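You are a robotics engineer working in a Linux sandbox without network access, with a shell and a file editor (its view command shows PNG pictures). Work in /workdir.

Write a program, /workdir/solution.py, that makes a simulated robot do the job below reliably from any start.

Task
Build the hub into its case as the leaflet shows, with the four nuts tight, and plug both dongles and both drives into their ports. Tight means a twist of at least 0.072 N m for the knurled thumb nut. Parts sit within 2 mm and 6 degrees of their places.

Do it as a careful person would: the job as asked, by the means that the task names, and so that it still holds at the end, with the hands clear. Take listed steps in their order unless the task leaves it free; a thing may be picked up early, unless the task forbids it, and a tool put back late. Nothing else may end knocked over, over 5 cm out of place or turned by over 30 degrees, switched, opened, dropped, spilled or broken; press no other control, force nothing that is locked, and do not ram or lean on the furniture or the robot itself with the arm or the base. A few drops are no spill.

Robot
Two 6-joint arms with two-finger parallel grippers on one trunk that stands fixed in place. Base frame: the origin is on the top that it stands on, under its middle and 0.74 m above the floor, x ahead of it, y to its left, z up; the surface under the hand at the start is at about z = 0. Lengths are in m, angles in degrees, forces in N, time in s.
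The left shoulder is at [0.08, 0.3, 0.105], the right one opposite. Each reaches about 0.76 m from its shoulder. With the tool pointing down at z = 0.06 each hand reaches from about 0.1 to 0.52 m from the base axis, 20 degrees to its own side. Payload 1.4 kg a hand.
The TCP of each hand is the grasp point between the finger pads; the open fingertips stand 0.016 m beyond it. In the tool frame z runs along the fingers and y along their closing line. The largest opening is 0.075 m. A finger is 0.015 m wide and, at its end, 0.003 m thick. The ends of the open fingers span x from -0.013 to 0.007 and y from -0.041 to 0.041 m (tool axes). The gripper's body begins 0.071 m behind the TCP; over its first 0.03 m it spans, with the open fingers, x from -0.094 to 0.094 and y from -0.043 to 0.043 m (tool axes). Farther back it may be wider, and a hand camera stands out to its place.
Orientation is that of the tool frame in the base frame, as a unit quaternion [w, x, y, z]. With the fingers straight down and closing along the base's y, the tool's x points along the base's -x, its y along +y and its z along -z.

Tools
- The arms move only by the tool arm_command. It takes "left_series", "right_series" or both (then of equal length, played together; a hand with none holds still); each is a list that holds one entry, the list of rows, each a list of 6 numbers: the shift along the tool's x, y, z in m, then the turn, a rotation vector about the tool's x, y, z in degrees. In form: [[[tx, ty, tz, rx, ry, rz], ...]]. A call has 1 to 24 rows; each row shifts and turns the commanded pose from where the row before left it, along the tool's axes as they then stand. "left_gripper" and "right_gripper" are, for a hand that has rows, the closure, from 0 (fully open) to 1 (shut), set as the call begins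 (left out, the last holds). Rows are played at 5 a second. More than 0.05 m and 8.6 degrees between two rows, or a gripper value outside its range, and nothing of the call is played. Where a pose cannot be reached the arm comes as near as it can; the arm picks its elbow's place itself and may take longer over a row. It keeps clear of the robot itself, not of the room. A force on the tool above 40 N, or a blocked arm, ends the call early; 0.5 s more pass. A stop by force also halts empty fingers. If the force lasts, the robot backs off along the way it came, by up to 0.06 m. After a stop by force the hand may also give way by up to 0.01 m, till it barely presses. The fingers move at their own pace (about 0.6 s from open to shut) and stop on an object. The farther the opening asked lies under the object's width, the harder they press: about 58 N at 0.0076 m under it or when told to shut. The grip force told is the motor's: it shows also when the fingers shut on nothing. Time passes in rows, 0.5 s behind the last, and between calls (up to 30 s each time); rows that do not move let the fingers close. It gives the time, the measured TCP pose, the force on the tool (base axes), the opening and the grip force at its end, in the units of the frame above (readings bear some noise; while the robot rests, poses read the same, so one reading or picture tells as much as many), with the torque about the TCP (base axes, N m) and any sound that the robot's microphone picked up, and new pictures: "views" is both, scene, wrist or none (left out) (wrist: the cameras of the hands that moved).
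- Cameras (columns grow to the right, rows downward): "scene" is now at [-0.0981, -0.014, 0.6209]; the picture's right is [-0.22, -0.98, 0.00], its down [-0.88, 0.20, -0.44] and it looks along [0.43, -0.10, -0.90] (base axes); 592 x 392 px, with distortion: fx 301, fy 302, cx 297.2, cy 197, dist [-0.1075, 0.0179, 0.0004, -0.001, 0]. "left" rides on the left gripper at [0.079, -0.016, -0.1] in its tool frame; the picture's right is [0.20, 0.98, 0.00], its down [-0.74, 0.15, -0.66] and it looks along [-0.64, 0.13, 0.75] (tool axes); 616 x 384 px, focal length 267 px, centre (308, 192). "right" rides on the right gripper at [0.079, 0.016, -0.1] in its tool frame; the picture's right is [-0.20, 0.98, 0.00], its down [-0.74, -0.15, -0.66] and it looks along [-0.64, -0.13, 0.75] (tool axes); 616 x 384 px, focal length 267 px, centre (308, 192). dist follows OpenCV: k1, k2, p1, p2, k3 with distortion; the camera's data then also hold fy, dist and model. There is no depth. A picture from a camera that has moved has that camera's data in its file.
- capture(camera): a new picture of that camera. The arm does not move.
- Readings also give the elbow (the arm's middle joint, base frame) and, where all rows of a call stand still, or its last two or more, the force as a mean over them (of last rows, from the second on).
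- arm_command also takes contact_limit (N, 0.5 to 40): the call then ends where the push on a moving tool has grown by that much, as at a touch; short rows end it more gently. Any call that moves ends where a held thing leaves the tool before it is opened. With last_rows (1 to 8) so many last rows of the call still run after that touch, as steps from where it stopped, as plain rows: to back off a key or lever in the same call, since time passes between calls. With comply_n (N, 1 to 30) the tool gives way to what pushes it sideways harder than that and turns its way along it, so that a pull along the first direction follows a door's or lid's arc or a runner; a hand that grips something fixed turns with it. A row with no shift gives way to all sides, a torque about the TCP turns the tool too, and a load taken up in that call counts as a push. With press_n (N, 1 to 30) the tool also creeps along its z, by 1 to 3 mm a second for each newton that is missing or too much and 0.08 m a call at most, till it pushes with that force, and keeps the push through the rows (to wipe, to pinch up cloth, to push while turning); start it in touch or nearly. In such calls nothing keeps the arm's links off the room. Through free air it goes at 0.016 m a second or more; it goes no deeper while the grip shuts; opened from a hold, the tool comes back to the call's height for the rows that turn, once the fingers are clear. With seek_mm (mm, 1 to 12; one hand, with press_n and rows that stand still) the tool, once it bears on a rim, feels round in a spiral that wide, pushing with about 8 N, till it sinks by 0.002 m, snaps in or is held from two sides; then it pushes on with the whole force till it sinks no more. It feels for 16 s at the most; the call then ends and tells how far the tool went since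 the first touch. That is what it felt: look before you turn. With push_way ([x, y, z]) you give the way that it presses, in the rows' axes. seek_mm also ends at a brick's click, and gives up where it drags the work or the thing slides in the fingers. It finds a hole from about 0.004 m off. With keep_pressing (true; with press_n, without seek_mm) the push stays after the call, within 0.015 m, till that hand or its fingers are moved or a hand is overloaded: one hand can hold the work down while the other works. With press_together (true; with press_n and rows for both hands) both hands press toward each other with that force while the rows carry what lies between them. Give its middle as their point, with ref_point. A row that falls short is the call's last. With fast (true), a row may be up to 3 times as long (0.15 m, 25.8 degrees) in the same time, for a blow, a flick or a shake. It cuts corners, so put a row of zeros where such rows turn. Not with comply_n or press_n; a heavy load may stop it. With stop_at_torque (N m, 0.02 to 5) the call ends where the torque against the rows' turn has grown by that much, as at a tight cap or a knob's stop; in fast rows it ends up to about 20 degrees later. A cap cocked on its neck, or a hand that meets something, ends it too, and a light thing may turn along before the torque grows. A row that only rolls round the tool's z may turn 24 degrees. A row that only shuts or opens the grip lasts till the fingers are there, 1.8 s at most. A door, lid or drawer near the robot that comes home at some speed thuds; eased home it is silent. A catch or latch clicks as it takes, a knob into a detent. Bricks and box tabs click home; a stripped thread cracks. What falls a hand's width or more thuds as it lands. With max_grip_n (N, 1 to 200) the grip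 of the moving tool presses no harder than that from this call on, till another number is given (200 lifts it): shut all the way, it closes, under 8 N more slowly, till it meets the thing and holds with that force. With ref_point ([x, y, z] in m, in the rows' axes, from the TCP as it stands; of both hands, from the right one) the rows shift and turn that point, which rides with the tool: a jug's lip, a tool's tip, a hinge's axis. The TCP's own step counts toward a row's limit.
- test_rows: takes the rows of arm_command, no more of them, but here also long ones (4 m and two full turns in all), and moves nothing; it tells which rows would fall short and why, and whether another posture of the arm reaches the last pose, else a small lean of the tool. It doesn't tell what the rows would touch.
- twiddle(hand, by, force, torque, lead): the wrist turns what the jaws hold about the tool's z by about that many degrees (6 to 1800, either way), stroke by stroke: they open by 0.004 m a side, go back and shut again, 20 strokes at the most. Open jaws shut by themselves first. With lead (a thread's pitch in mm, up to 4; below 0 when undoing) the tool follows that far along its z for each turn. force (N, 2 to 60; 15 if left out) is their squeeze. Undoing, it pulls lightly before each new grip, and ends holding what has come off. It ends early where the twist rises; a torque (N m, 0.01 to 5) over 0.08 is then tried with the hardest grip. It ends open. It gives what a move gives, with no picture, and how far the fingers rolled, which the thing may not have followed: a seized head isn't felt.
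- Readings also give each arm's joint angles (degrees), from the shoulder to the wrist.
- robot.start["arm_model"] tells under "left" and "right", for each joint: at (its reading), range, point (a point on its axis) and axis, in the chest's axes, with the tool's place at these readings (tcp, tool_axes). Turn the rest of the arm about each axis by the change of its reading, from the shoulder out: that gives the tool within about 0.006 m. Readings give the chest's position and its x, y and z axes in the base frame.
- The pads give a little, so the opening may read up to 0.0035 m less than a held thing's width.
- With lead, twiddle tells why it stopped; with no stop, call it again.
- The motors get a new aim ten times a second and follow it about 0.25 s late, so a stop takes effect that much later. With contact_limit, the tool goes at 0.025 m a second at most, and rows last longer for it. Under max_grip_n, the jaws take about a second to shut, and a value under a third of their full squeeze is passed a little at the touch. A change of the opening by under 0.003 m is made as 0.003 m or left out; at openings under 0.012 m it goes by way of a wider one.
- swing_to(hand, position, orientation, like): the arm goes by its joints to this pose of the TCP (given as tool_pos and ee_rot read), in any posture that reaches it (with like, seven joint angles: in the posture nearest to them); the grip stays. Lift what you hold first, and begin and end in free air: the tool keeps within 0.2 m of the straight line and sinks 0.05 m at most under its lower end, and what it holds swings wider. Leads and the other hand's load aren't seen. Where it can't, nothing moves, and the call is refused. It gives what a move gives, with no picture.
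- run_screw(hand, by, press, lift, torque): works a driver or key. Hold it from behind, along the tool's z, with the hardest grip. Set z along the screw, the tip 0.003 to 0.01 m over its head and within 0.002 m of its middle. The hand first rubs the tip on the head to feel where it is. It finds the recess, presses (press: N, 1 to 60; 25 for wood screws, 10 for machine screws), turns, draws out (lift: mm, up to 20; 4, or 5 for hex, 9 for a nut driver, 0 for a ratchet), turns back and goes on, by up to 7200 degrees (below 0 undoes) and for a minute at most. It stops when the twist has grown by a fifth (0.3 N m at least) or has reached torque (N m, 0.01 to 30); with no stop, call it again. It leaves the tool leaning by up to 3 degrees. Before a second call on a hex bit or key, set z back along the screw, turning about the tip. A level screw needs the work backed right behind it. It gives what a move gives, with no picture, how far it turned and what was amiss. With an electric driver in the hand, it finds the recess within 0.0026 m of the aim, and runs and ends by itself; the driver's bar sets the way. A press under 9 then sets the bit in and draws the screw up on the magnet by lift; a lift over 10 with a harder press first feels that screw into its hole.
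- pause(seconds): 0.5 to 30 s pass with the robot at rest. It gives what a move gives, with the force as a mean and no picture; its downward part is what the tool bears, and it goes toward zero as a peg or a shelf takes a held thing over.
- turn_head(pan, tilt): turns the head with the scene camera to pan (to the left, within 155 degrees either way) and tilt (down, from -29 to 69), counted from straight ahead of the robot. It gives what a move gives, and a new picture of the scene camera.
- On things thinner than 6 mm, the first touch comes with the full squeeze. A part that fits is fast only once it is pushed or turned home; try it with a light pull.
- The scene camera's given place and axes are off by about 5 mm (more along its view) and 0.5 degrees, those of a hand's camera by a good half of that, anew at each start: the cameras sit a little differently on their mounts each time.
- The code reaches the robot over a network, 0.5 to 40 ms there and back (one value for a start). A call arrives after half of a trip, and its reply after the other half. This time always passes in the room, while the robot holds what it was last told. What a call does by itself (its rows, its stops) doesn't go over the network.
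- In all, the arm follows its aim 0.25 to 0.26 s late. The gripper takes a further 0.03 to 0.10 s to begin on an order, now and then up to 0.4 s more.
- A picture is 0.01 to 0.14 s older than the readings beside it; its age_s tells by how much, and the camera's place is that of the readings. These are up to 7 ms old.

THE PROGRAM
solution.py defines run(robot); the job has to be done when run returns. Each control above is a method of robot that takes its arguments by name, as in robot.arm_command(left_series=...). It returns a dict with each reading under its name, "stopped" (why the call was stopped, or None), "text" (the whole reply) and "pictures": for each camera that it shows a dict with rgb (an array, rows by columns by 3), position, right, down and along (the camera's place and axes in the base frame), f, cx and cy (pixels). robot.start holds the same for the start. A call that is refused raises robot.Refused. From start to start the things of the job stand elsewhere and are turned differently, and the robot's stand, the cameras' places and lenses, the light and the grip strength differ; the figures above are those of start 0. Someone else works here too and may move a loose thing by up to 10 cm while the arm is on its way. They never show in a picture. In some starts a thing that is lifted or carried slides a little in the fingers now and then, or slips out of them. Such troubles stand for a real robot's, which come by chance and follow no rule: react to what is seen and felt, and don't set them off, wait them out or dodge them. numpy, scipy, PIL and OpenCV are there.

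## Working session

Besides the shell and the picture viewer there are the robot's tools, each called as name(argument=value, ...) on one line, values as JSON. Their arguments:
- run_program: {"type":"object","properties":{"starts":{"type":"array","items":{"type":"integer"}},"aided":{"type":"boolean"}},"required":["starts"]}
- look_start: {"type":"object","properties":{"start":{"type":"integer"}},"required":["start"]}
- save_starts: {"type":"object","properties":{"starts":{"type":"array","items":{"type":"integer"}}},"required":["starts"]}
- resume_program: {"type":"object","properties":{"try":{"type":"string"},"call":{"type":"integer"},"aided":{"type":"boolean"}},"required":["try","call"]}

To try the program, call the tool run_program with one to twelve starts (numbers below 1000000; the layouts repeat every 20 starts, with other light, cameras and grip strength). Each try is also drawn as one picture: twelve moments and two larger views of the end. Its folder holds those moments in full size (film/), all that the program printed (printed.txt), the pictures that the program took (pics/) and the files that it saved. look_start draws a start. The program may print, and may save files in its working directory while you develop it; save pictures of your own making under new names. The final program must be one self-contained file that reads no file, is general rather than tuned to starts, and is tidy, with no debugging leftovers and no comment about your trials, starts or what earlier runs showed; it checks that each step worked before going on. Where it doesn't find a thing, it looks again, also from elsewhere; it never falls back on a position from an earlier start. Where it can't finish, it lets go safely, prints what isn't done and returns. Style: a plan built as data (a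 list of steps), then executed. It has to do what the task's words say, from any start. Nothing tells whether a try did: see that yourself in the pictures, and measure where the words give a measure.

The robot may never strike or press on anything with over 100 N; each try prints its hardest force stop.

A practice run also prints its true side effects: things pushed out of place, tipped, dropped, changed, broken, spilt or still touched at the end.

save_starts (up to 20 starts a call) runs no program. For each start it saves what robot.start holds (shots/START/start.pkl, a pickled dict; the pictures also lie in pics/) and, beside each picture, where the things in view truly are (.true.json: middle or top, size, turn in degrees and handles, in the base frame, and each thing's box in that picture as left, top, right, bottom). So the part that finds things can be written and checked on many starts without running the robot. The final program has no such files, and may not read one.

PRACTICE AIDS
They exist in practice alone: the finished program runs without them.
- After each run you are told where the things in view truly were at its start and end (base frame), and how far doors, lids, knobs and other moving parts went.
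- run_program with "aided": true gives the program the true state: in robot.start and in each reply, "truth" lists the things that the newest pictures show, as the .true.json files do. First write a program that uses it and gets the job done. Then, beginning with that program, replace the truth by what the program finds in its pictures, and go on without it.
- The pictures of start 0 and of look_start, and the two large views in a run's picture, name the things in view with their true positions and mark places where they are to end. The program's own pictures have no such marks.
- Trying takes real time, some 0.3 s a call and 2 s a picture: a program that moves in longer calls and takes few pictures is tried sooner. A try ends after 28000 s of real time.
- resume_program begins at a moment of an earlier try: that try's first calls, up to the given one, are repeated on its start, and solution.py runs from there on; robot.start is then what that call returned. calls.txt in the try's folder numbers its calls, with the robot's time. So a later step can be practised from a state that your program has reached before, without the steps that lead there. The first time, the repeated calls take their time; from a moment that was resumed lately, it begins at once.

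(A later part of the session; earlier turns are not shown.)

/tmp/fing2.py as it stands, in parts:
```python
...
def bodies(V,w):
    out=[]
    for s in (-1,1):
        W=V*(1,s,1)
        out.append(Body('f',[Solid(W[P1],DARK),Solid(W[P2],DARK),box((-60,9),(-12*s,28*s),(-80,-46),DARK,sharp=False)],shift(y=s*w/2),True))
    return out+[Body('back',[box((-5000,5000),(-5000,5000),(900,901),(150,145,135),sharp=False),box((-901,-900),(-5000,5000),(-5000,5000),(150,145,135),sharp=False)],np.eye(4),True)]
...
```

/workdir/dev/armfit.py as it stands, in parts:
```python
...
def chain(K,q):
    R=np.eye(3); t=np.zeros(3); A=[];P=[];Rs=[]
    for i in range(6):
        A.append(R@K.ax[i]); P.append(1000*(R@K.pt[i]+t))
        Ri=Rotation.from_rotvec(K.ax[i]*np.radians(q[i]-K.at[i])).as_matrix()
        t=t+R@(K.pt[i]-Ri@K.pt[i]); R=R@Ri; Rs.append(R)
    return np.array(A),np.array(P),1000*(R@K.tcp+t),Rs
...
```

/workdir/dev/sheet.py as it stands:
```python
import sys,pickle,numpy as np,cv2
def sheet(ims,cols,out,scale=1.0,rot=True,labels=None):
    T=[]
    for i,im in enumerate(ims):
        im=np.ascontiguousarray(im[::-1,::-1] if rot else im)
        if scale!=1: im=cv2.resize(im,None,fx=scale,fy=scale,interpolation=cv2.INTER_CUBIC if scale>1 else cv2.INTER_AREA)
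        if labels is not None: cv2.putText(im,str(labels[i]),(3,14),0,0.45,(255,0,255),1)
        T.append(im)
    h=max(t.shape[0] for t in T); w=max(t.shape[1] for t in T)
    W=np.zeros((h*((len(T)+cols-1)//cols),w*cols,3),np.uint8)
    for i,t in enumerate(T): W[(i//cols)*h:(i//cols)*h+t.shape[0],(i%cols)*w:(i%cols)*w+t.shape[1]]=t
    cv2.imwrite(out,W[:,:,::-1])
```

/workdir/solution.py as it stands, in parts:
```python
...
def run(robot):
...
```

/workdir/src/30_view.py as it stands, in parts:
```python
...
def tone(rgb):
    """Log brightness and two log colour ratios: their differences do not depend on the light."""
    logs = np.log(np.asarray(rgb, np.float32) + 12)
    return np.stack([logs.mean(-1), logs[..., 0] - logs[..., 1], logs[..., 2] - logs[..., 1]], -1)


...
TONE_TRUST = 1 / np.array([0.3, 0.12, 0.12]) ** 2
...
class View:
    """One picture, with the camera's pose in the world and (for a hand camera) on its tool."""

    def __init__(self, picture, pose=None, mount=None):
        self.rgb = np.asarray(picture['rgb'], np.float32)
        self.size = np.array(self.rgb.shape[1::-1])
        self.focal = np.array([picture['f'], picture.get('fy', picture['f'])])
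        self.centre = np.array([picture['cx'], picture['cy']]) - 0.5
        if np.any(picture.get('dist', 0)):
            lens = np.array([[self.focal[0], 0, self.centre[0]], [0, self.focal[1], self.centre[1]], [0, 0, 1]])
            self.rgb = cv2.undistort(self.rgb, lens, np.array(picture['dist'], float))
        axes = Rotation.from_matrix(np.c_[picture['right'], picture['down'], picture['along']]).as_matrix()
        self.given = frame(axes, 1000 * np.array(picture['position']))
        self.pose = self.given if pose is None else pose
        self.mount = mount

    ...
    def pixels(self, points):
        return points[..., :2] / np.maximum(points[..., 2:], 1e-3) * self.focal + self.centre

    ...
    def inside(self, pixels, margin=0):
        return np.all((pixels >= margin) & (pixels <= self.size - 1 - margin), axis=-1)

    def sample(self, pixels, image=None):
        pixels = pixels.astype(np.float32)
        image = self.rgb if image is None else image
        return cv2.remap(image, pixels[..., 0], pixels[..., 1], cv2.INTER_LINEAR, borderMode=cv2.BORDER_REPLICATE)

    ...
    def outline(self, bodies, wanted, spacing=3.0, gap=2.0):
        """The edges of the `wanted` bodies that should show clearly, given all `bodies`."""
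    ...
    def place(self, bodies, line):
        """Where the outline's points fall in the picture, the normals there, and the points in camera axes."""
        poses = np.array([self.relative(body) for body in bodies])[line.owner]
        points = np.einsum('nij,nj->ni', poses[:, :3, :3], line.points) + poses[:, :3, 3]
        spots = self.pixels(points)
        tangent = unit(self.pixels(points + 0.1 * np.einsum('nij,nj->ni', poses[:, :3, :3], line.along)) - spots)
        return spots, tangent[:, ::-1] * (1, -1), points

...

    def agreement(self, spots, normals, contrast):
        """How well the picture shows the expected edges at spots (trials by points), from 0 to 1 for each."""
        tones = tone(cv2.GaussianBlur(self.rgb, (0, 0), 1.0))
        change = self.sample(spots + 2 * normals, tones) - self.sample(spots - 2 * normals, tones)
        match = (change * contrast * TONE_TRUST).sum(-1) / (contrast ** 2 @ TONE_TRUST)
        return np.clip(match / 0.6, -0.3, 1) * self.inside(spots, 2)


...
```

```bash
cd /workdir && mkdir -p old && cp -r src old/src1 && cp -r dev old/dev1 && cat > src/00_head.py <<'E'
import itertools

import cv2
import numpy as np
from scipy.spatial import ConvexHull
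from scipy.spatial.transform import Rotation

# Lengths are in mm and angles in degrees, except in the calls to the robot. The world frame lies on the
# table under the middle of the kit's board, with x away from the robot, y to the left and z up.


class Trouble(Exception):
    """A step did not go as planned."""


# ---------------------------------------------------------------- poses

UP = np.array([0.0, 0.0, 1.0])
SIGNS = (-1, 1)


def frame(rot=np.eye(3), pos=(0, 0, 0)):
    """A pose as a 4 x 4 matrix; like most helpers here it also works on stacks."""
    pose = np.zeros(np.broadcast_shapes(np.shape(rot)[:-2], np.shape(pos)[:-1]) + (4, 4))
    pose[..., :3, :3], pose[..., :3, 3], pose[..., 3, 3] = rot, pos, 1
    return pose


def triple(x, y, z):
    return np.stack(np.broadcast_arrays(x, y, z), -1).astype(float)


def turn(vector):
    vector = np.array(vector, float)
    return Rotation.from_rotvec(vector.reshape(-1, 3), degrees=True).as_matrix().reshape(vector.shape + (3,))


def shift(x=0.0, y=0.0, z=0.0):
    return frame(pos=triple(x, y, z))


def spin(x=0.0, y=0.0, z=0.0):
    return frame(turn(triple(x, y, z)))


def inv(pose):
    back = np.swapaxes(pose[..., :3, :3], -1, -2)
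    return frame(back, -(back @ pose[..., :3, 3:])[..., 0])


def apply(pose, points):
    """The points as the pose places them (for a stack of poses: one set for each)."""
    points = np.asarray(points, float)
    return points @ np.swapaxes(pose[..., :3, :3], -1, -2) + (pose[..., :3, 3] if points.ndim == 1 else pose[..., None, :3, 3])


def twist(change):
    """The pose for three shifts and a rotation vector."""
    change = np.asarray(change, float)
    return frame(turn(change[..., 3:]), change[..., :3])


def twist_of(pose):
    return np.concatenate([pose[..., :3, 3], Rotation.from_matrix(pose[..., :3, :3]).as_rotvec(degrees=True)], -1)


def unit(vector):
    return vector / (np.linalg.norm(vector, axis=-1, keepdims=True) + 1e-12)


def heading(vector):
    return np.degrees(np.arctan2(vector[..., 1], vector[..., 0]))


def angle_about(axis, first, second):
    """The turn about the axis that brings the first vector nearest to the second."""
    level = (first * second).sum(-1) - (first * axis).sum(-1) * (second * axis).sum(-1)
    return np.degrees(np.arctan2((np.cross(first, second) * axis).sum(-1), level))


def lean_of(pose):
    return np.degrees(np.arccos(np.clip(pose[..., 2, 2], -1, 1)))


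def grid(*values):
    """Every combination of the values, as one flat array for each."""
    return [column.ravel() for column in np.meshgrid(*values, indexing='ij')]


E
cat > src/10_solids.py <<'E'
# ---------------------------------------------------------------- shapes


class Solid:
    """A convex piece of one colour. A piece that is not `sharp` only hides others and takes up room."""

    def __init__(self, points, colour, top=None, sharp=True):
        points = np.asarray(points, float)
        hull = ConvexHull(points)
        planes, face = np.unique(np.round(hull.equations, 6) + 0.0, axis=0, return_inverse=True)
        self.points, self.planes, self.sharp = points[hull.vertices], planes, sharp
        self.colours = np.tile(np.array(colour, float), (len(planes), 1))
        if top is not None:
            self.colours[planes[:, 2] > 0.99] = top
        edges = np.array([(*np.delete(hull.simplices[i], k), face[i], face[j])
                          for i, beside in enumerate(hull.neighbors) for k, j in enumerate(beside) if face[i] < face[j]])
        self.ends, self.sides = points[edges[:, :2]], edges[:, 2:]
        self.painted = np.any(self.colours[self.sides[:, 0]] != self.colours[self.sides[:, 1]], axis=1)

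    def cast(self, origin, rays):
        """Depth at which each ray enters (inf for a miss), and the colour there."""
        height = self.planes[:, :3] @ origin + self.planes[:, 3]
        slope = rays @ self.planes[:, :3].T
        slope[slope == 0] = 1e-12
        depth = -height / slope
        enter = np.where(slope < 0, depth, -np.inf)
        face, near = enter.argmax(1), enter.max(1)
        far = np.where(slope > 0, depth, np.inf).min(1)
        return np.where((near < far) & (near > 0), near, np.inf), self.colours[face]

    def dotted(self, spacing):
        """Points along all edges."""
        points = np.vstack([np.linspace(a, b, int(np.linalg.norm(b - a) / spacing) + 2) for a, b in self.ends])
        return points[np.unique(np.round(points / spacing * 2), axis=0, return_index=True)[1]]


def prism(outline, bottom, height, colour, **style):
    return Solid([(x, y, z) for x, y in outline for z in (bottom, height)], colour, **style)


def box(xs, ys, zs, colour, **style):
    return Solid(list(itertools.product(xs, ys, zs)), colour, **style)


def soft_box(xs, ys, zs, radius, colour):
    """A box whose edges are rounded off."""
    corners, middle = np.array(list(itertools.product(xs, ys, zs)), float), np.mean([xs, ys, zs], 1)
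    return Solid([corner + np.sign(middle - corner) * 0.62 * radius * inset for corner in corners for inset in 1 - np.eye(3)], colour)


def ring(radius, x=0.0, y=0.0, count=24):
    angles = np.arange(count) * 2 * np.pi / count
    return np.c_[x + radius * np.cos(angles), y + radius * np.sin(angles)]


def rounded(half, radius):
    return np.vstack([ring(radius, x, y, 16) for x, y in itertools.product((radius - half, half - radius), repeat=2)])


class Body:
    """Solids that move together, with their pose in the world or, if `held`, in the tool frame."""

    def __init__(self, solids, pose=np.eye(4), held=False):
        self.solids, self.pose, self.held = solids, pose, held


E
python - <<'E'
s=open('/workdir/src/30_view.py').read()
i=s.index('    def agreement(')
s=s[:i]+'''    def agreement(self, spots, normals, contrast, blur):
        """How well the picture shows the expected edges at spots (trials by points), up to 1 for each."""
        tones = tone(cv2.GaussianBlur(self.rgb, (0, 0), blur))
        change = self.sample(spots + 1.7 * blur * normals, tones) - self.sample(spots - 1.7 * blur * normals, tones)
        match = np.einsum('tnk,nk->tn', change, contrast * TONE_TRUST) / (contrast ** 2 @ TONE_TRUST)
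        return np.clip(match / 0.6, -0.3, 1) * self.inside(spots, 2)


class Fit:
    """Moves views and bodies until the outlines of the `wanted` bodies lie on the edges in the pictures.

    `free` lists groups of things that move alike, each with how far they may be off along their own axes:
    six deviations, or a covariance. `values` holds the moves found, in units of these deviations.
    """

    def __init__(self, views, bodies, wanted, free, reaches=(3, 2, 1.5), search=(), spacing=3.0, gap=1.5):
        self.views, self.bodies, self.wanted, self.gap = views, bodies, wanted, gap
        self.groups = [(things, [thing.pose for thing in things]) for things, _ in free]
        self.roots = [np.linalg.cholesky(spread) if np.ndim(spread) == 2 else np.diag(spread)[:, np.flatnonzero(spread)]
                      for _, spread in free]
        self.values = np.zeros(sum(root.shape[1] for root in self.roots))
        if search:
            self.search(search)
        for reach in reaches:
            self.refine(reach, spacing)

    def put(self, values):
        first = 0
        for (things, poses), root in zip(self.groups, self.roots):
            change = twist(root @ values[first:first + root.shape[1]])
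            first += root.shape[1]
            for thing, pose in zip(things, poses):
                thing.pose = pose @ change

    def linearise(self, spacing):
        """The outlines, their spots and normals in each view, and how the spots move with the values."""
        lines = [view.outline(self.bodies, self.wanted, spacing, self.gap) for view in self.views]
        placed = [view.place(self.bodies, line)[:2] for view, line in zip(self.views, lines)]
        moved = []
        for nudge in 0.01 * np.eye(len(self.values)):
            self.put(self.values + nudge)
            moved.append(np.concatenate([view.place(self.bodies, line)[0] - spots
                                         for view, line, (spots, _) in zip(self.views, lines, placed)]) / 0.01)
        self.put(self.values)
        return lines, placed, np.array(moved)

    def search(self, blurs, trials=3000):
        """Tries many values in the first view, ever closer round the best ones, on ever sharper pictures."""
        lines, placed, slopes = self.linearise(2.0)
        keep = np.arange(len(lines[0].owner))[::max(1, len(lines[0].owner) // 150)]
        if not len(keep):
            return
        spots, normals, contrast, slopes = placed[0][0][keep], placed[0][1][keep], lines[0].contrast[keep], slopes[:, keep]
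        effect, ways = np.linalg.eigh(np.einsum('ank,bnk->ab', slopes, slopes) / len(keep))
        dice, best, stride = np.random.default_rng(0), np.zeros((1, len(self.values))), np.full(len(effect), 1.3)
        for blur in blurs:
            tried = best[dice.integers(len(best), size=trials)] + (dice.normal(size=(trials, len(effect))) * stride) @ ways.T
            tried = np.vstack([best, tried])
            score = self.views[0].agreement(spots + np.tensordot(tried, slopes, 1), normals, contrast, blur).mean(1)
            best = tried[np.argsort(0.004 * (tried ** 2).sum(1) - score)[:12]]
            stride = np.minimum(0.5, 0.6 * blur / np.sqrt(np.abs(effect) + 1e-9))
        self.values = best[0]
        self.put(self.values)

    def refine(self, reach, spacing):
        lines, placed, slopes = self.linearise(spacing)
        found = [view.edges(*place, line.contrast, reach) for view, line, place in zip(self.views, lines, placed)]
        offset, clear = (np.concatenate(field) for field in zip(*found))
        slopes = np.einsum('ank,nk->na', slopes, np.concatenate([normals for _, normals in placed]))
        step = np.zeros(len(self.values))
        for scale in np.geomspace(reach, max(reach / 4, 0.45), 6):
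            weight = clear / (1 + ((offset - slopes @ step) / scale) ** 2) ** 2 / 0.5 ** 2 * spacing / 3
            information = (slopes.T * weight) @ slopes + np.eye(len(step))
            step = np.linalg.solve(information, (slopes.T * weight) @ offset - self.values)
        self.values, self.covariance = self.values + step, np.linalg.inv(information)
        self.put(self.values)
        self.owner = np.concatenate([line.owner for line in lines])
        self.good = (np.abs(offset - slopes @ step) < 0.8) & (clear > 0.3)

    def share(self, *bodies):
        """The part of these bodies' outlines (or of all) that was found."""
        good = self.good[np.isin(self.owner, [self.bodies.index(body) for body in bodies])] if bodies else self.good
        return good.sum() / (len(good) + 3)


'''
s=s.replace("    def __init__(self, picture, pose=None, mount=None):","    def __init__(self, picture, pose=None, mount=None):")
open('/workdir/src/30_view.py','w').write(s)
E
cat > src/20_kit.py <<'E'
# ---------------------------------------------------------------- the kit

GREEN, WOOD, TABLE, WHITE = (88, 128, 100), (140, 105, 65), (165, 155, 138), (165, 165, 158)
BLACK, AMBER, STEEL, GLASS = (44, 44, 48), (185, 125, 25), (160, 160, 160), (78, 112, 132)
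RED, BLUE, BRASS, IVORY = (165, 42, 36), (30, 60, 140), (145, 105, 28), (190, 188, 170)
QUADRANTS = list(itertools.product(SIGNS, SIGNS))
BOARD = np.array([150.0, 220.0])    # half its size
MAT = 10.2                          # height of its top
CASE = shift(-10, 0, 31.5)          # the middle of the case bottom's top face, in its nest
POSTS = [(23.4 * a, 23.4 * b) for a, b in QUADRANTS]
POST_TIP = 28.5                     # over the case bottom


class Kind:
    """A sort of part: its shape about the point where it is gripped, and how it may be gripped.

    `widths` are its sizes along the axes on which the fingers may close, and the fingertips go `depth` under that point.
    """

    def __init__(self, name, solids, widths, depth, squeeze, is_round=False):
        self.name, self.solids, self.widths = name, solids, widths
        self.depth, self.squeeze, self.is_round = depth, squeeze, is_round
        self.points = np.vstack([solid.dotted(5) for solid in solids] + [solid.points for solid in solids])
        self.bottom = -self.points[:, 2].min()


def tube(name, radius, length, colour):
    solids = [prism(ring(radius), -length / 2, length / 2, colour),
              prism(ring(1.6, count=12), -length / 2 - 0.05, length / 2 + 0.05, np.multiply(colour, 0.4))]
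    return Kind(name, solids, {0: 2 * radius, 2: length}, min(length / 2 - 1.5, 3.5), 20, is_round=True)


def plug(name, length, width, colour):
    """A USB plug along x, gripped 8 mm from its rear end."""
    front = length - 8
    solids = [soft_box((-8, front), (-width / 2, width / 2), (-3.5, 3.5), 1.5, colour),
              box((front, front + 12), (-6, 6), (2.05, 2.25), STEEL),
              box((front, front + 11.9), (-5.9, 5.9), (-2.25, 2.05), STEEL, sharp=False)]
    kind = Kind(name, solids, {1: width}, 3.5, 200)
    kind.front = front
    return kind


SHORT = tube('short spacer', 3.75, 8, RED)
LONG = tube('long spacer', 3.75, 12, IVORY)
NUT = tube('nut', 6, 9, BRASS)
HUB = Kind('hub', [prism(rounded(27, 2.5), -0.8, 0.8, AMBER), box((-27, -18), (-4, 4), (0.8, 4.8), AMBER, top=STEEL, sharp=False)]
           + [box((11.85 * a - 6.8, 11.85 * a + 6.8), (13 * b, 27 * b), (0.8, 6.5), AMBER, top=STEEL) for a, b in QUADRANTS],
           {0: 54, 1: 54}, 4.5, 25)
COVER = Kind('cover', [prism(rounded(29, 3), -1.5, 1.5, GLASS)], {0: 58, 1: 58}, 4.5, 25)
DONGLE = plug('dongle', 20, 14.8, BLACK)
RED_DRIVE = plug('red drive', 44, 15.9, RED)
BLUE_DRIVE = plug('blue drive', 44, 15.9, BLUE)

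# The parts for which the board has a stand, and how they lie there.
STANDS = ([(SHORT, shift(-115, y, 19)) for y in (-141, -105, 105, 141)]
          + [(HUB, shift(0, 135, 24.8)), (COVER, shift(0, -135, 25.5))]
          + [(kind, shift(82 - kind.front, y, 22.5))
             for kind, y in ((DONGLE, 110), (DONGLE, -110), (BLUE_DRIVE, 155), (RED_DRIVE, -155))])


class Part(Body):
    def __init__(self, kind, pose):
        super().__init__(kind.solids, pose)
        self.kind = kind


def make_board():
    """The board with its nest, pegs and stands."""
    slab = [(a * (BOARD[0] - inset), b * (BOARD[1] - inset), z) for a, b in QUADRANTS for inset, z in ((2.5, MAT - 0.05), (0, 7), (0, 0))]
    solids = [box((-147.5, 147.5), (-217.4, 217.4), (MAT - 0.05, MAT), GREEN), Solid(slab, WOOD, sharp=False),
              box((-45.8, 25.8), (-35.8, 35.8), (MAT, 25.9), WHITE),
              box((-16.7, 16.7), (118.3, 151.7), (MAT, 24), WHITE), box((-16.7, 16.7), (-151, -119), (MAT, 24), WHITE)]
    for a, b in QUADRANTS:
        solids.append(box((-10 + 18.3 * a, -10 + 35.8 * a), (31.6 * b, 35.8 * b), (25.9, 29.8), WHITE))
        solids.append(box((-10 + 31.6 * a, -10 + 35.8 * a), (18.3 * b, 31.3 * b), (25.9, 29.8), WHITE))
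        for x in (-115, -72):
            solids.append(prism(ring(3.3, x, b * (123 + 18 * a), 16), MAT, 15, WHITE))
    for b in SIGNS:
        solids += [box((x, 80.8), (b * y - 4.9, b * y + 4.9), (MAT, 19), WHITE) for x, y in ((39.2, 155), (63.4, 110))]
    return Body(solids)


def make_case():
    posts = [Solid([(*point, z) for radius, z in ((1.5, 0), (1.5, POST_TIP - 2), (0.5, POST_TIP)) for point in ring(radius, x, y, 12)],
                   (130, 135, 130), sharp=False) for x, y in POSTS]
    return Body([prism(rounded(31, 3), -5.5, 0, BLACK)] + posts, CASE)


E
cat > src/40_arm.py <<'E'
# ---------------------------------------------------------------- the arms

FINGER = np.array([[5.51, -0.05, 14.74], [5.84, 2.75, 15.34], [-5.05, 0, 14.92], [-4, 2, 13.5], [7.37, 0.04, 0.27],
                   [6.07, 7.63, -12.47], [-27.69, 0.68, -9.97], [-23.23, 1.76, -9.16], [-17.54, 0, 1.23],
                   [7.09, 2.94, -48.03], [6.24, 23.02, -49.59], [-62.79, 2.95, -49.22], [-62, 10, -50]])
TIP = 15.2              # from the TCP to the fingertips
OPEN = 75.0
FINGERS = {s: [Solid(FINGER[:9] * (1, s, 1), BLACK), Solid(FINGER[[4, 5, 6, 7, 9, 10, 11, 12]] * (1, s, 1), BLACK),
               box((-60, 9), (-12 * s, 28 * s), (-80, -46), BLACK, sharp=False)] for s in SIGNS}
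FINGER_POINTS = np.vstack([FINGERS[1][0].dotted(2), FINGERS[1][1].dotted(5)])
PALM_POINTS = np.vstack([triple(*grid(np.linspace(-94, 94, 20), np.linspace(-43, 43, 10), -71)),
                         triple(*grid((-94, 104), np.linspace(-43, 43, 6), (-85, -100, -125))),
                         [(x, y, z) for x, y in ring(60, count=12) for z in (-130, -165, -200)]])


def fingers(width):
    return [Body(FINGERS[s], shift(y=s * width / 2), held=True) for s in SIGNS]


def hand_points(width):
    """Points on the hand in the tool frame, to check where it has room."""
    finger = FINGER_POINTS + (0, width / 2, 0)
    return np.vstack([finger, finger * (1, -1, 1), PALM_POINTS])


def attitude(yaw, tilt):
    """The tool's turn with level jaws: its camera looks along `yaw`, and its fingers lean that way by `tilt`."""
    return spin(z=yaw) @ spin(y=180 - np.asarray(tilt))


class Chain:
    """An arm's six joints as the robot describes them, in its base frame."""

    def __init__(self, start, side):
        model, chest = start['arm_model'][side], np.array(start['chest position'])
        self.real = np.flatnonzero(np.any(model['axis'], axis=1))
        self.at, self.range, points, axes = (np.array(model[key], float)[self.real] for key in ('at', 'range', 'point', 'axis'))
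        self.points, self.axes = 1000 * (points + chest), unit(axes)
        self.tool = frame(Rotation.from_matrix(np.transpose(model['tool_axes'])).as_matrix(), 1000 * (model['tcp'] + chest))
        self.wrist = self.points[5] + self.axes[5] * ((self.points[4] - self.points[5]) @ self.axes[5])
        self.screws = np.zeros((6, 4, 4))
        self.screws[:, :3, :3] = np.cross(np.eye(3), self.axes[:, None])
        self.screws[:, :3, 3] = np.cross(self.points, self.axes)

    def joint(self, index, change):
        change, screw = np.radians(change)[..., None, None], self.screws[index]
        return np.eye(4) + np.sin(change) * screw + (1 - np.cos(change)) * (screw @ screw)

    def links(self, joints):
        return list(itertools.accumulate((self.joint(k, joints[..., k] - self.at[k]) for k in range(6)), np.matmul))

    def pose(self, joints):
        return self.links(joints)[5] @ self.tool

    def solve(self, poses):
        """The joint angles for tool poses, elbow up. Beyond its reach the elbow's angle runs out of range."""
        (foot, shoulder, elbow, cuff), (upright, across, _, _, side, roll) = self.points[:4], self.axes
        moved = poses @ inv(self.tool)
        swing = angle_about(upright, self.wrist - foot, apply(moved, self.wrist) - foot)
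        moved = self.joint(0, -swing) @ moved
        pointing = moved[..., :3, :3] @ roll
        way = np.sign(across @ np.cross(side, roll))
        wave = way * np.degrees(np.arcsin(np.clip(pointing @ across, -1, 1)) - np.arcsin(roll @ across))
        waved = self.joint(4, wave)[..., :3, :3]
        pitch = angle_about(across, waved @ roll, pointing)
        pitched = self.joint(3, pitch)[..., :3, :3]
        rolled = angle_about(roll, side, np.swapaxes(pitched @ waved, -1, -2) @ moved[..., :3, :3] @ side)
        span = apply(moved, self.wrist) - pitched @ (self.wrist - cuff) - shoulder
        upper, fore = elbow - shoulder, cuff - elbow
        cosine = ((span ** 2).sum(-1) - upper @ upper - fore @ fore) / (2 * np.sqrt((upper @ upper) * (fore @ fore)))
        bend = np.degrees(np.arccos(np.clip(cosine, -1, 1))) - angle_about(across, upper, fore)
        lift = angle_about(across, upper + self.joint(2, bend)[..., :3, :3] @ fore, span)
        return self.at + np.stack([swing, lift, bend - 100 * np.maximum(cosine - 1, 0), pitch - lift - bend, wave, rolled], -1)

    def weight(self, joints):
        """The torque (N m) that the arm's own weight puts on each joint."""
        links = self.links(joints)
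        points = np.array([apply(link, point) for link, point in zip(links, self.points)])
        axes = np.array([link[:3, :3] @ axis for link, axis in zip(links, self.axes)])
        centres = np.vstack([(points[:4] + points[1:5]) / 2, points[5], apply(links[5] @ self.tool, (10, 0, -95))])
        carried = np.triu(np.tile((0, 1.5, 1.0, 0.47, 0.4, 0.75), (6, 1)))
        levers = carried @ centres - carried.sum(1)[:, None] * points
        return (np.cross(levers, -0.00981 * UP) * axes).sum(1)


class Arm:
    """An arm whose true pose is kept from its readings and from errors that are learnt from its pictures."""

    # The errors: pose of the foot, joint offsets, sag for each N m, pose of the tool, and passing joint errors.
    FOOT, OFFSET, SAG, TOOL, PASSING = slice(0, 6), slice(6, 12), slice(12, 18), slice(18, 24), slice(24, 30)
    USUAL = np.r_[0, 0, 0, 0, -0.8, 0, np.zeros(6), 0, 0.05, 0, 0.45, 0.6, 0, np.zeros(12)]
    SPREAD = np.r_[10, 10, 6, 0.6, 0.6, 1, 1, 1.2, 1, 3, 2.5, 4, 0, 0.05, 0.08, 0.15, 0.2, 0,
                   0.7, 0.7, 0.7, 0.2, 0.2, 0.2, 0.06, 0.03, 0.03, 0.05, 0.05, 0.05]
    PLAY = np.array([0.12, 0, 0, 0, 0.05, 0.04])
    PICTURE_NOISE = np.diag([0.15, 0.15, 0.15, 0.05, 0.05, 0.05]) ** 2

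    def __init__(self, robot, side, base):
        self.robot, self.side, self.base = robot, side, base
        self.chain = Chain(robot.start, side)
        self.errors, self.doubt = self.USUAL.copy(), np.diag(self.SPREAD ** 2)
        self.joints, self.slack, self.load = self.chain.at, np.zeros(6), None
        self.take(robot.start)
        self.command = self.read
        self.mount = inv(self.read) @ View(robot.start['pictures'][side]).given

    def take(self, reply):
        w, x, y, z = reply[f'{self.side}_ee_rot']
        self.read = frame(Rotation.from_quat([x, y, z, w]).as_matrix(), 1000 * np.array(reply[f'{self.side}_tool_pos']))
        self.width = 1000 * reply[f'{self.side}_grip_width']
        self.force = self.base[:3, :3] @ reply[f'{self.side}_wrist_force']
        joints = self.chain.solve(self.read)
        change, self.joints = joints - self.joints, joints
        self.slack = np.clip(self.slack - change, -self.PLAY, self.PLAY)
        kept = np.ones(len(self.errors))
        kept[self.PASSING] = np.exp(-np.abs(change) / 0.5)
        self.errors = self.errors * kept
        self.doubt = self.doubt * np.outer(kept, kept) + np.diag((1 - kept ** 2) * self.SPREAD ** 2)
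        return reply

    def misreading(self, joints, errors):
        """The true pose is the first of these poses, times the read one, times the second."""
        bent = joints + self.slack + errors[..., self.OFFSET] + errors[..., self.PASSING] + errors[..., self.SAG] * self.chain.weight(joints)
        foot = frame(pos=self.chain.points[0])
        return (self.base @ foot @ twist(errors[..., self.FOOT]) @ inv(foot),
                inv(self.chain.pose(joints)) @ self.chain.pose(bent) @ twist(errors[..., self.TOOL]))

    @property
    def pose(self):
        before, after = self.misreading(self.joints, self.errors)
        return before @ self.read @ after

    @property
    def foot(self):
        return apply(self.base, self.chain.points[0])

    def reading_for(self, pose):
        joints = self.joints_for(pose)
        for _ in range(2):
            before, after = self.misreading(joints, self.errors)
            reading = inv(before) @ pose @ inv(after)
            joints = self.chain.solve(reading)
        return reading

    def joints_for(self, poses):
        before, _ = self.misreading(self.joints, self.errors)
        bent = self.errors[self.OFFSET] + self.errors[self.SAG] * self.chain.weight(self.joints)
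        return self.chain.solve(inv(before) @ poses @ inv(twist(self.errors[self.TOOL]))) - bent

    def leeway(self, poses):
        """How far each joint stays from its limits at these poses."""
        joints = self.joints_for(poses)
        return np.minimum(joints - self.chain.range[:, 0] - (0, 0, 12, 0, 8, 0), self.chain.range[:, 1] - joints - (0, 0, 15, 0, 8, 0))

    def camera_doubt(self):
        """The covariance of the camera's pose, and how the errors vary with that pose."""
        before, after = self.misreading(self.joints, self.errors + 0.01 * np.eye(len(self.errors)))
        slopes = twist_of(inv(self.pose @ self.mount) @ before @ self.read @ after @ self.mount) / 0.01
        return slopes.T @ self.doubt @ slopes + self.PICTURE_NOISE, self.doubt @ slopes

    def learn(self, fit):
        """Takes in a fit whose first group was this arm's view."""
        gain = self.camera_doubt()[1] @ np.linalg.inv(fit.roots[0]).T
        self.errors = self.errors + gain @ fit.values[:6]
        self.doubt = self.doubt - gain @ (np.eye(6) - fit.covariance[:6, :6]) @ gain.T

    def unsettle(self, distance):
        """Allows for the board having slid that far."""
        self.doubt[self.FOOT, self.FOOT] += np.diag([distance, distance, 0, 0, 0, distance / 5]) ** 2

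    def capture(self):
        return View(self.robot.capture(camera=self.side)['pictures'][self.side], self.pose @ self.mount, self.mount)

    def play(self, rows, width=None, **options):
        request = {f'{self.side}_series': [(np.reshape(rows, (-1, 6)) * (0.001, 0.001, 0.001, 1, 1, 1)).tolist()]}
        if width is not None:
            request[f'{self.side}_gripper'] = float(np.clip(1 - width / OPEN, 0, 1))
        return self.take(self.robot.arm_command(**request, **options))

    def rows_through(self, poses, pace):
        rows = []
        for reading in map(self.reading_for, poses):
            change = twist_of(inv(self.command) @ reading)
            count = int(max(np.linalg.norm(change[:3]) / pace, np.linalg.norm(change[3:]) / 8)) + 1
            rows += list(twist_of(inv(twist(np.outer(range(count), change / count))) @ twist(np.outer(range(1, count + 1), change / count))))
            self.command = reading
        return rows

    def follow(self, poses, pace=25.0, touching=False, **options):
        """Moves through the poses; tells whether all rows were played. Unless touching, it takes up its lag afterwards."""
        rows = self.rows_through(poses, pace)
        for first in range(0, len(rows), 24):
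            reply = self.play(rows[first:first + 24], **options)
            if reply['stopped'] or any('reach' in key or 'would meet' in key for key in reply):
                self.command = self.read
                return False
        if not touching:
            self.command = self.read
        return True

    def miss(self, goal):
        """How far the fingertips are from where the goal puts them."""
        return apply(goal, (0, 0, TIP)) - apply(self.pose, (0, 0, TIP))

    def settle(self, goal, across=0.4, upright=0.7, tries=6):
        """Creeps to a pose in free air, against the joints' friction."""
        for _ in range(tries):
            miss = self.miss(goal)
            if np.hypot(*miss[:2]) < across and abs(miss[2]) < upright:
                break
            self.follow([goal], pace=8)

    def grip(self, width, **options):
        self.play(np.zeros(6), width, **options)


E
cat > dev/lib.py <<'E'
import glob, pickle, sys, json, time
sys.path.insert(0,'/workdir/dev')
for _f in sorted(glob.glob('/workdir/src/*.py')): exec(compile(open(_f).read(), _f, 'exec'))
from sheet import sheet
np.set_printoptions(precision=2, suppress=True, linewidth=200)
def overlay(view,bodies,wanted=None,scale=3,crop=None,gap=0.4):
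    im=cv2.resize(np.clip(view.rgb,0,255).astype(np.uint8),None,fx=scale,fy=scale,interpolation=cv2.INTER_CUBIC)
    if bodies:
        line=view.outline(bodies,bodies if wanted is None else wanted,spacing=2.0,gap=gap)
        sp,n,_=view.place(bodies,line)
        for p in sp:
            x,y=np.round((p+0.5)*scale-0.5).astype(int); im[y:y+1+(scale>2),x:x+1+(scale>2)]=(255,0,255)
    if crop is not None: im=im[max(0,int(crop[1]*scale)):max(1,int(crop[3]*scale)),max(0,int(crop[0]*scale)):max(1,int(crop[2]*scale))]
    return im if im.size else np.zeros((4,4,3),np.uint8)
def zoom(view,point,half,scale,bodies=None,**k):
    c=np.round(view.pixels(apply(inv(view.pose),point))).astype(int)
    hx,hy=(half,half) if np.isscalar(half) else half
    return overlay(view,bodies,scale=scale,crop=(c[0]-hx,c[1]-hy,c[0]+hx,c[1]+hy),**k)
def rundir(run,start=None):
    if isinstance(run,str): return run if run.startswith('/') else '/workdir/runs/'+run
    return sorted(glob.glob(f'/workdir/runs/{run:03d}_start{"*" if start is None else start}'))[0]
def load(run,start=None):
    d=rundir(run,start)
    log,notes=pickle.load(open(d+'/rec.pkl','rb'))
    files={c:sorted(glob.glob(f'{d}/pics/*_{c}.png'),key=lambda f:int(f.split('/')[-1].split('_')[0])) for c in ('left','right','scene')}
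    for c in files:
        have=[e[2]['pictures'][c] for e in log if c in e[2]['pictures']]
        for p,f in zip(have[::-1],files[c][::-1]): p['file']=f
    return log,notes
def pic(p): return dict(p,rgb=cv2.imread(p['file'])[:,:,::-1].copy())
E
cat > /tmp/a.py <<'E'
exec(open('/workdir/dev/lib.py').read())
st=pickle.load(open('shots/0/start.pkl','rb'))
for side in ('left','right'):
    c=Chain(st,side); rng=np.random.default_rng(0)
    q=rng.uniform([-80,-20,20,-80,20,-115],[80,100,160,88,160,115],(2000,6))
    t=time.time(); P=c.pose(q); q2=c.solve(P); print(time.time()-t, np.percentile(np.abs(q2-q),[50,90],axis=0))
    t=time.time()
    for i in range(100): c.solve(P[i])
    print((time.time()-t)/100)
for s in range(20):
    T=json.load(open(f'shots/{s}/pics/000_scene.true.json'))['things']; B=[t for t in T if 'board' in t['name']][0]['centre']
    for t in T:
        if 'leaflet' in t['name']: print(s,np.round((np.array(t['centre'])-B)*1000),t['size'],t['yaw'],end=' ')
        if 'corners' in t: print(t['name'][:8],np.round((np.array(t['corners'])-B)*1000)[:,:2].min(0),np.round((np.array(t['corners'])-B)*1000)[:,:2].max(0),t['top_z'],end=' ')
    print()
E
OMP_NUM_THREADS=1 python /tmp/a.py
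```

```text
0.005172014236450195 [[0.   0.   0.   0.   0.   0.  ]
 [0.01 0.01 0.01 0.01 0.   0.01]]
0.00023432493209838868
0.004922389984130859 [[0.   0.   0.01 0.   0.   0.  ]
 [0.   0.01 0.02 0.02 0.   0.01]]
0.00023037433624267578
yellow t [-54. 288.] [ 68. 497.] 0.067 teal t-s [-149. -692.] [  34. -472.] 0.141 0 [272.   2. 118.] [0.42, 0.193, 0.265] -91.0 
yellow t [-54. 288.] [ 68. 497.] 0.067 teal t-s [-149. -692.] [  34. -472.] 0.141 1 [274. -13. 118.] [0.42, 0.193, 0.265] -91.0 
yellow t [-54. 288.] [ 68. 497.] 0.067 2 [276.  23. 118.] [0.42, 0.193, 0.265] -90.0 teal t-s [-149. -692.] [  34. -472.] 0.141 
yellow t [-54. 288.] [ 68. 497.] 0.067 teal t-s [-149. -692.] [  34. -472.] 0.141 3 [269.  19. 118.] [0.42, 0.193, 0.265] -89.0 
yellow t [-54. 288.] [ 68. 497.] 0.067 teal t-s [-149. -692.] [  34. -472.] 0.141 4 [264.  23. 118.] [0.42, 0.193, 0.265] -89.0 
yellow t [-54. 288.] [ 68. 497.] 0.067 teal t-s [-149. -692.] [  34. -472.] 0.141 5 [270.   2. 118.] [0.42, 0.193, 0.265] -91.0 
yellow t [-54. 288.] [ 68. 497.] 0.067 teal t-s [-149. -692.] [  34. -472.] 0.141 6 [279. -10. 118.] [0.42, 0.193, 0.265] -90.0 
yellow t [-54. 288.] [ 68. 497.] 0.067 teal t-s [-149. -692.] [  34. -472.] 0.141 7 [272. -16. 118.] [0.42, 0.193, 0.265] -89.0 
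yellow t [-54. 288.] [ 68. 497.] 0.067 teal t-s [-149. -692.] [  34. -472.] 0.141 8 [268.  11. 118.] [0.42, 0.193, 0.265] -91.0 
yellow t [-54. 288.] [ 68. 497.] 0.067 teal t-s [-149. -692.] [  34. -472.] 0.141 9 [273.  21. 118.] [0.42, 0.193, 0.265] -89.0 
yellow t [-54. 288.] [ 68. 497.] 0.067 teal t-s [-149. -692.] [  34. -472.] 0.141 10 [271.  -4. 118.] [0.42, 0.193, 0.265] -89.0 
yellow t [-54. 288.] [ 68. 497.] 0.067 11 [265.  -6. 118.] [0.42, 0.193, 0.265] -91.0 teal t-s [-149. -692.] [  34. -472.] 0.141 
yellow t [-54. 288.] [ 68. 497.] 0.067 12 [272.  24. 118.] [0.42, 0.193, 0.265] -91.0 teal t-s [-149. -692.] [  34. -472.] 0.141 
yellow t [-54. 288.] [ 68. 497.] 0.067 13 [267.  23. 118.] [0.42, 0.193, 0.265] -90.0 teal t-s [-149. -692.] [  34. -472.] 0.141 
yellow t [-54. 288.] [ 68. 497.] 0.067 teal t-s [-149. -692.] [  34. -472.] 0.141 14 [ 274. -101.  118.] [0.42, 0.193, 0.265] -91.0 
yellow t [-54. 288.] [ 68. 497.] 0.067 teal t-s [-149. -692.] [  34. -472.] 0.141 15 [271.  15. 118.] [0.42, 0.193, 0.265] -92.0 
yellow t [-54. 288.] [ 68. 497.] 0.067 16 [265.   0. 118.] [0.42, 0.193, 0.265] -90.0 teal t-s [-149. -692.] [  34. -472.] 0.141 
yellow t [-54. 288.] [ 68. 497.] 0.067 17 [272.  55. 118.] [0.42, 0.193, 0.265] -89.0 teal t-s [-149. -692.] [  34. -472.] 0.141 
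yellow t [-54. 288.] [ 68. 497.] 0.067 teal t-s [-149. -692.] [  34. -472.] 0.141 18 [271. -35. 118.] [0.42, 0.193, 0.265] -90.0 
teal t-s [-149. -692.] [  34. -472.] 0.141 yellow t [-54. 288.] [ 68. 497.] 0.067 19 [265.   0. 118.] [0.42, 0.193, 0.265] -90.0 
```

```bash
cd /workdir && python - <<'E'
s=open('src/10_solids.py').read()
s=s.replace('''    def dotted(self''','''    def moved(self, pose):
        other = copy.copy(self)
        other.points, other.ends, other.planes = apply(pose, self.points), apply(pose, self.ends), self.planes @ inv(pose)
        return other

    def dotted(self''')
open('src/10_solids.py','w').write(s)
s=open('src/00_head.py').read()
s=s.replace('import itertools','import copy\nimport itertools')
open('src/00_head.py','w').write(s)
s=open('src/40_arm.py').read()
s=s.replace('''    def joints_for(self, poses):
        before, _ = self.misreading(self.joints, self.errors)
        bent = self.errors[self.OFFSET] + self.errors[self.SAG] * self.chain.weight(self.joints)
        return self.chain.solve(inv(before) @ poses @ inv(twist(self.errors[self.TOOL]))) - bent
''','''    def joints_for(self, poses):
        before, _ = self.misreading(self.joints, self.errors)
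        bent = self.errors[self.OFFSET] + self.errors[self.SAG] * self.chain.weight(self.joints)
        return self.chain.solve(inv(before) @ poses @ inv(twist(self.errors[self.TOOL]))) - bent

    def between(self, goal, shares):
        """Poses on the way to the goal: the fingertips go straight, and the hand turns as the joints would turn it."""
        ends = np.array([self.pose, goal])
        first, last = self.joints_for(ends)
        turned = self.chain.pose(first + np.outer(shares, last - first))
        turned = turned @ inv(turned[0]) @ self.chain.pose(first)
        fixes = twist_of(inv(self.base @ turned[[0, -1]]) @ ends)
        turned = self.base @ turned @ twist(fixes[0] + np.outer(shares, fixes[1] - fixes[0]))
        first, last = apply(ends, TIP)
        return frame(turned[:, :3, :3], first + np.outer(shares, last - first)) @ frame(pos=-TIP)

    def eased(self, poses):
        """The poses, leant outward about the fingertips as far as the arm needs to reach them."""
        poses, tips = poses.copy(), apply(poses, TIP)
        step = frame(turn(1.5 * unit(np.cross(tips - self.foot, UP))), tips) @ frame(pos=-tips)
        for _ in range(40):
            short = self.leeway(poses)[:, 2:4].min(1) < LEEWAY
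            if not short.any():
                break
            poses[short] = step[short] @ poses[short]
        return poses
''').replace("        turned = turned @ inv(turned[0]) @ self.chain.pose(first)\n","")
s=s.replace("TIP = 15.2              # from the TCP to the fingertips\nOPEN = 75.0\n","TIP = np.array([0, 0, 15.2])        # the point between the fingertips\nOPEN = 75.0\nLEEWAY = 1.5                        # kept from the joints' limits\n")
s=s.replace("apply(goal, (0, 0, TIP)) - apply(self.pose, (0, 0, TIP))","apply(goal, TIP) - apply(self.pose, TIP)")
s=s.replace("self.joints, self.slack, self.load = self.chain.at, np.zeros(6), None","self.joints, self.slack, self.load, self.parked = self.chain.at, np.zeros(6), None, False")
s=s.replace('''    def play(self, rows''','''    def find_mount(self):
        """Finds where the camera sits on the hand from the outlines of the fingers at three openings."""
        views, pairs = [], []
        for width in (OPEN, 40, 12):
            self.grip(width)
            views.append(self.capture())
            pairs.append(fingers(self.width))
        backdrop = Body([box((-900, 100), (-900, 900), (60, 61), TABLE, sharp=False)], held=True)
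        for view, pair in zip(views, pairs):
            view.own = pair
        fit = Fit(views, [backdrop] + sum(pairs, []), sum(pairs, []), [(views, (2, 2, 4, 0.2, 0.2, 0.2))], reaches=(12, 8, 5, 3, 2), gap=2)
        self.mount = views[0].mount
        return fit

    def play(self, rows''')
open('src/40_arm.py','w').write(s)
E
grep -n "held\|mount" src/30_view.py
```

```text
28:    def __init__(self, picture, pose=None, mount=None):
39:        self.mount = mount
42:        return inv(self.mount if body.held else self.pose) @ body.pose
```

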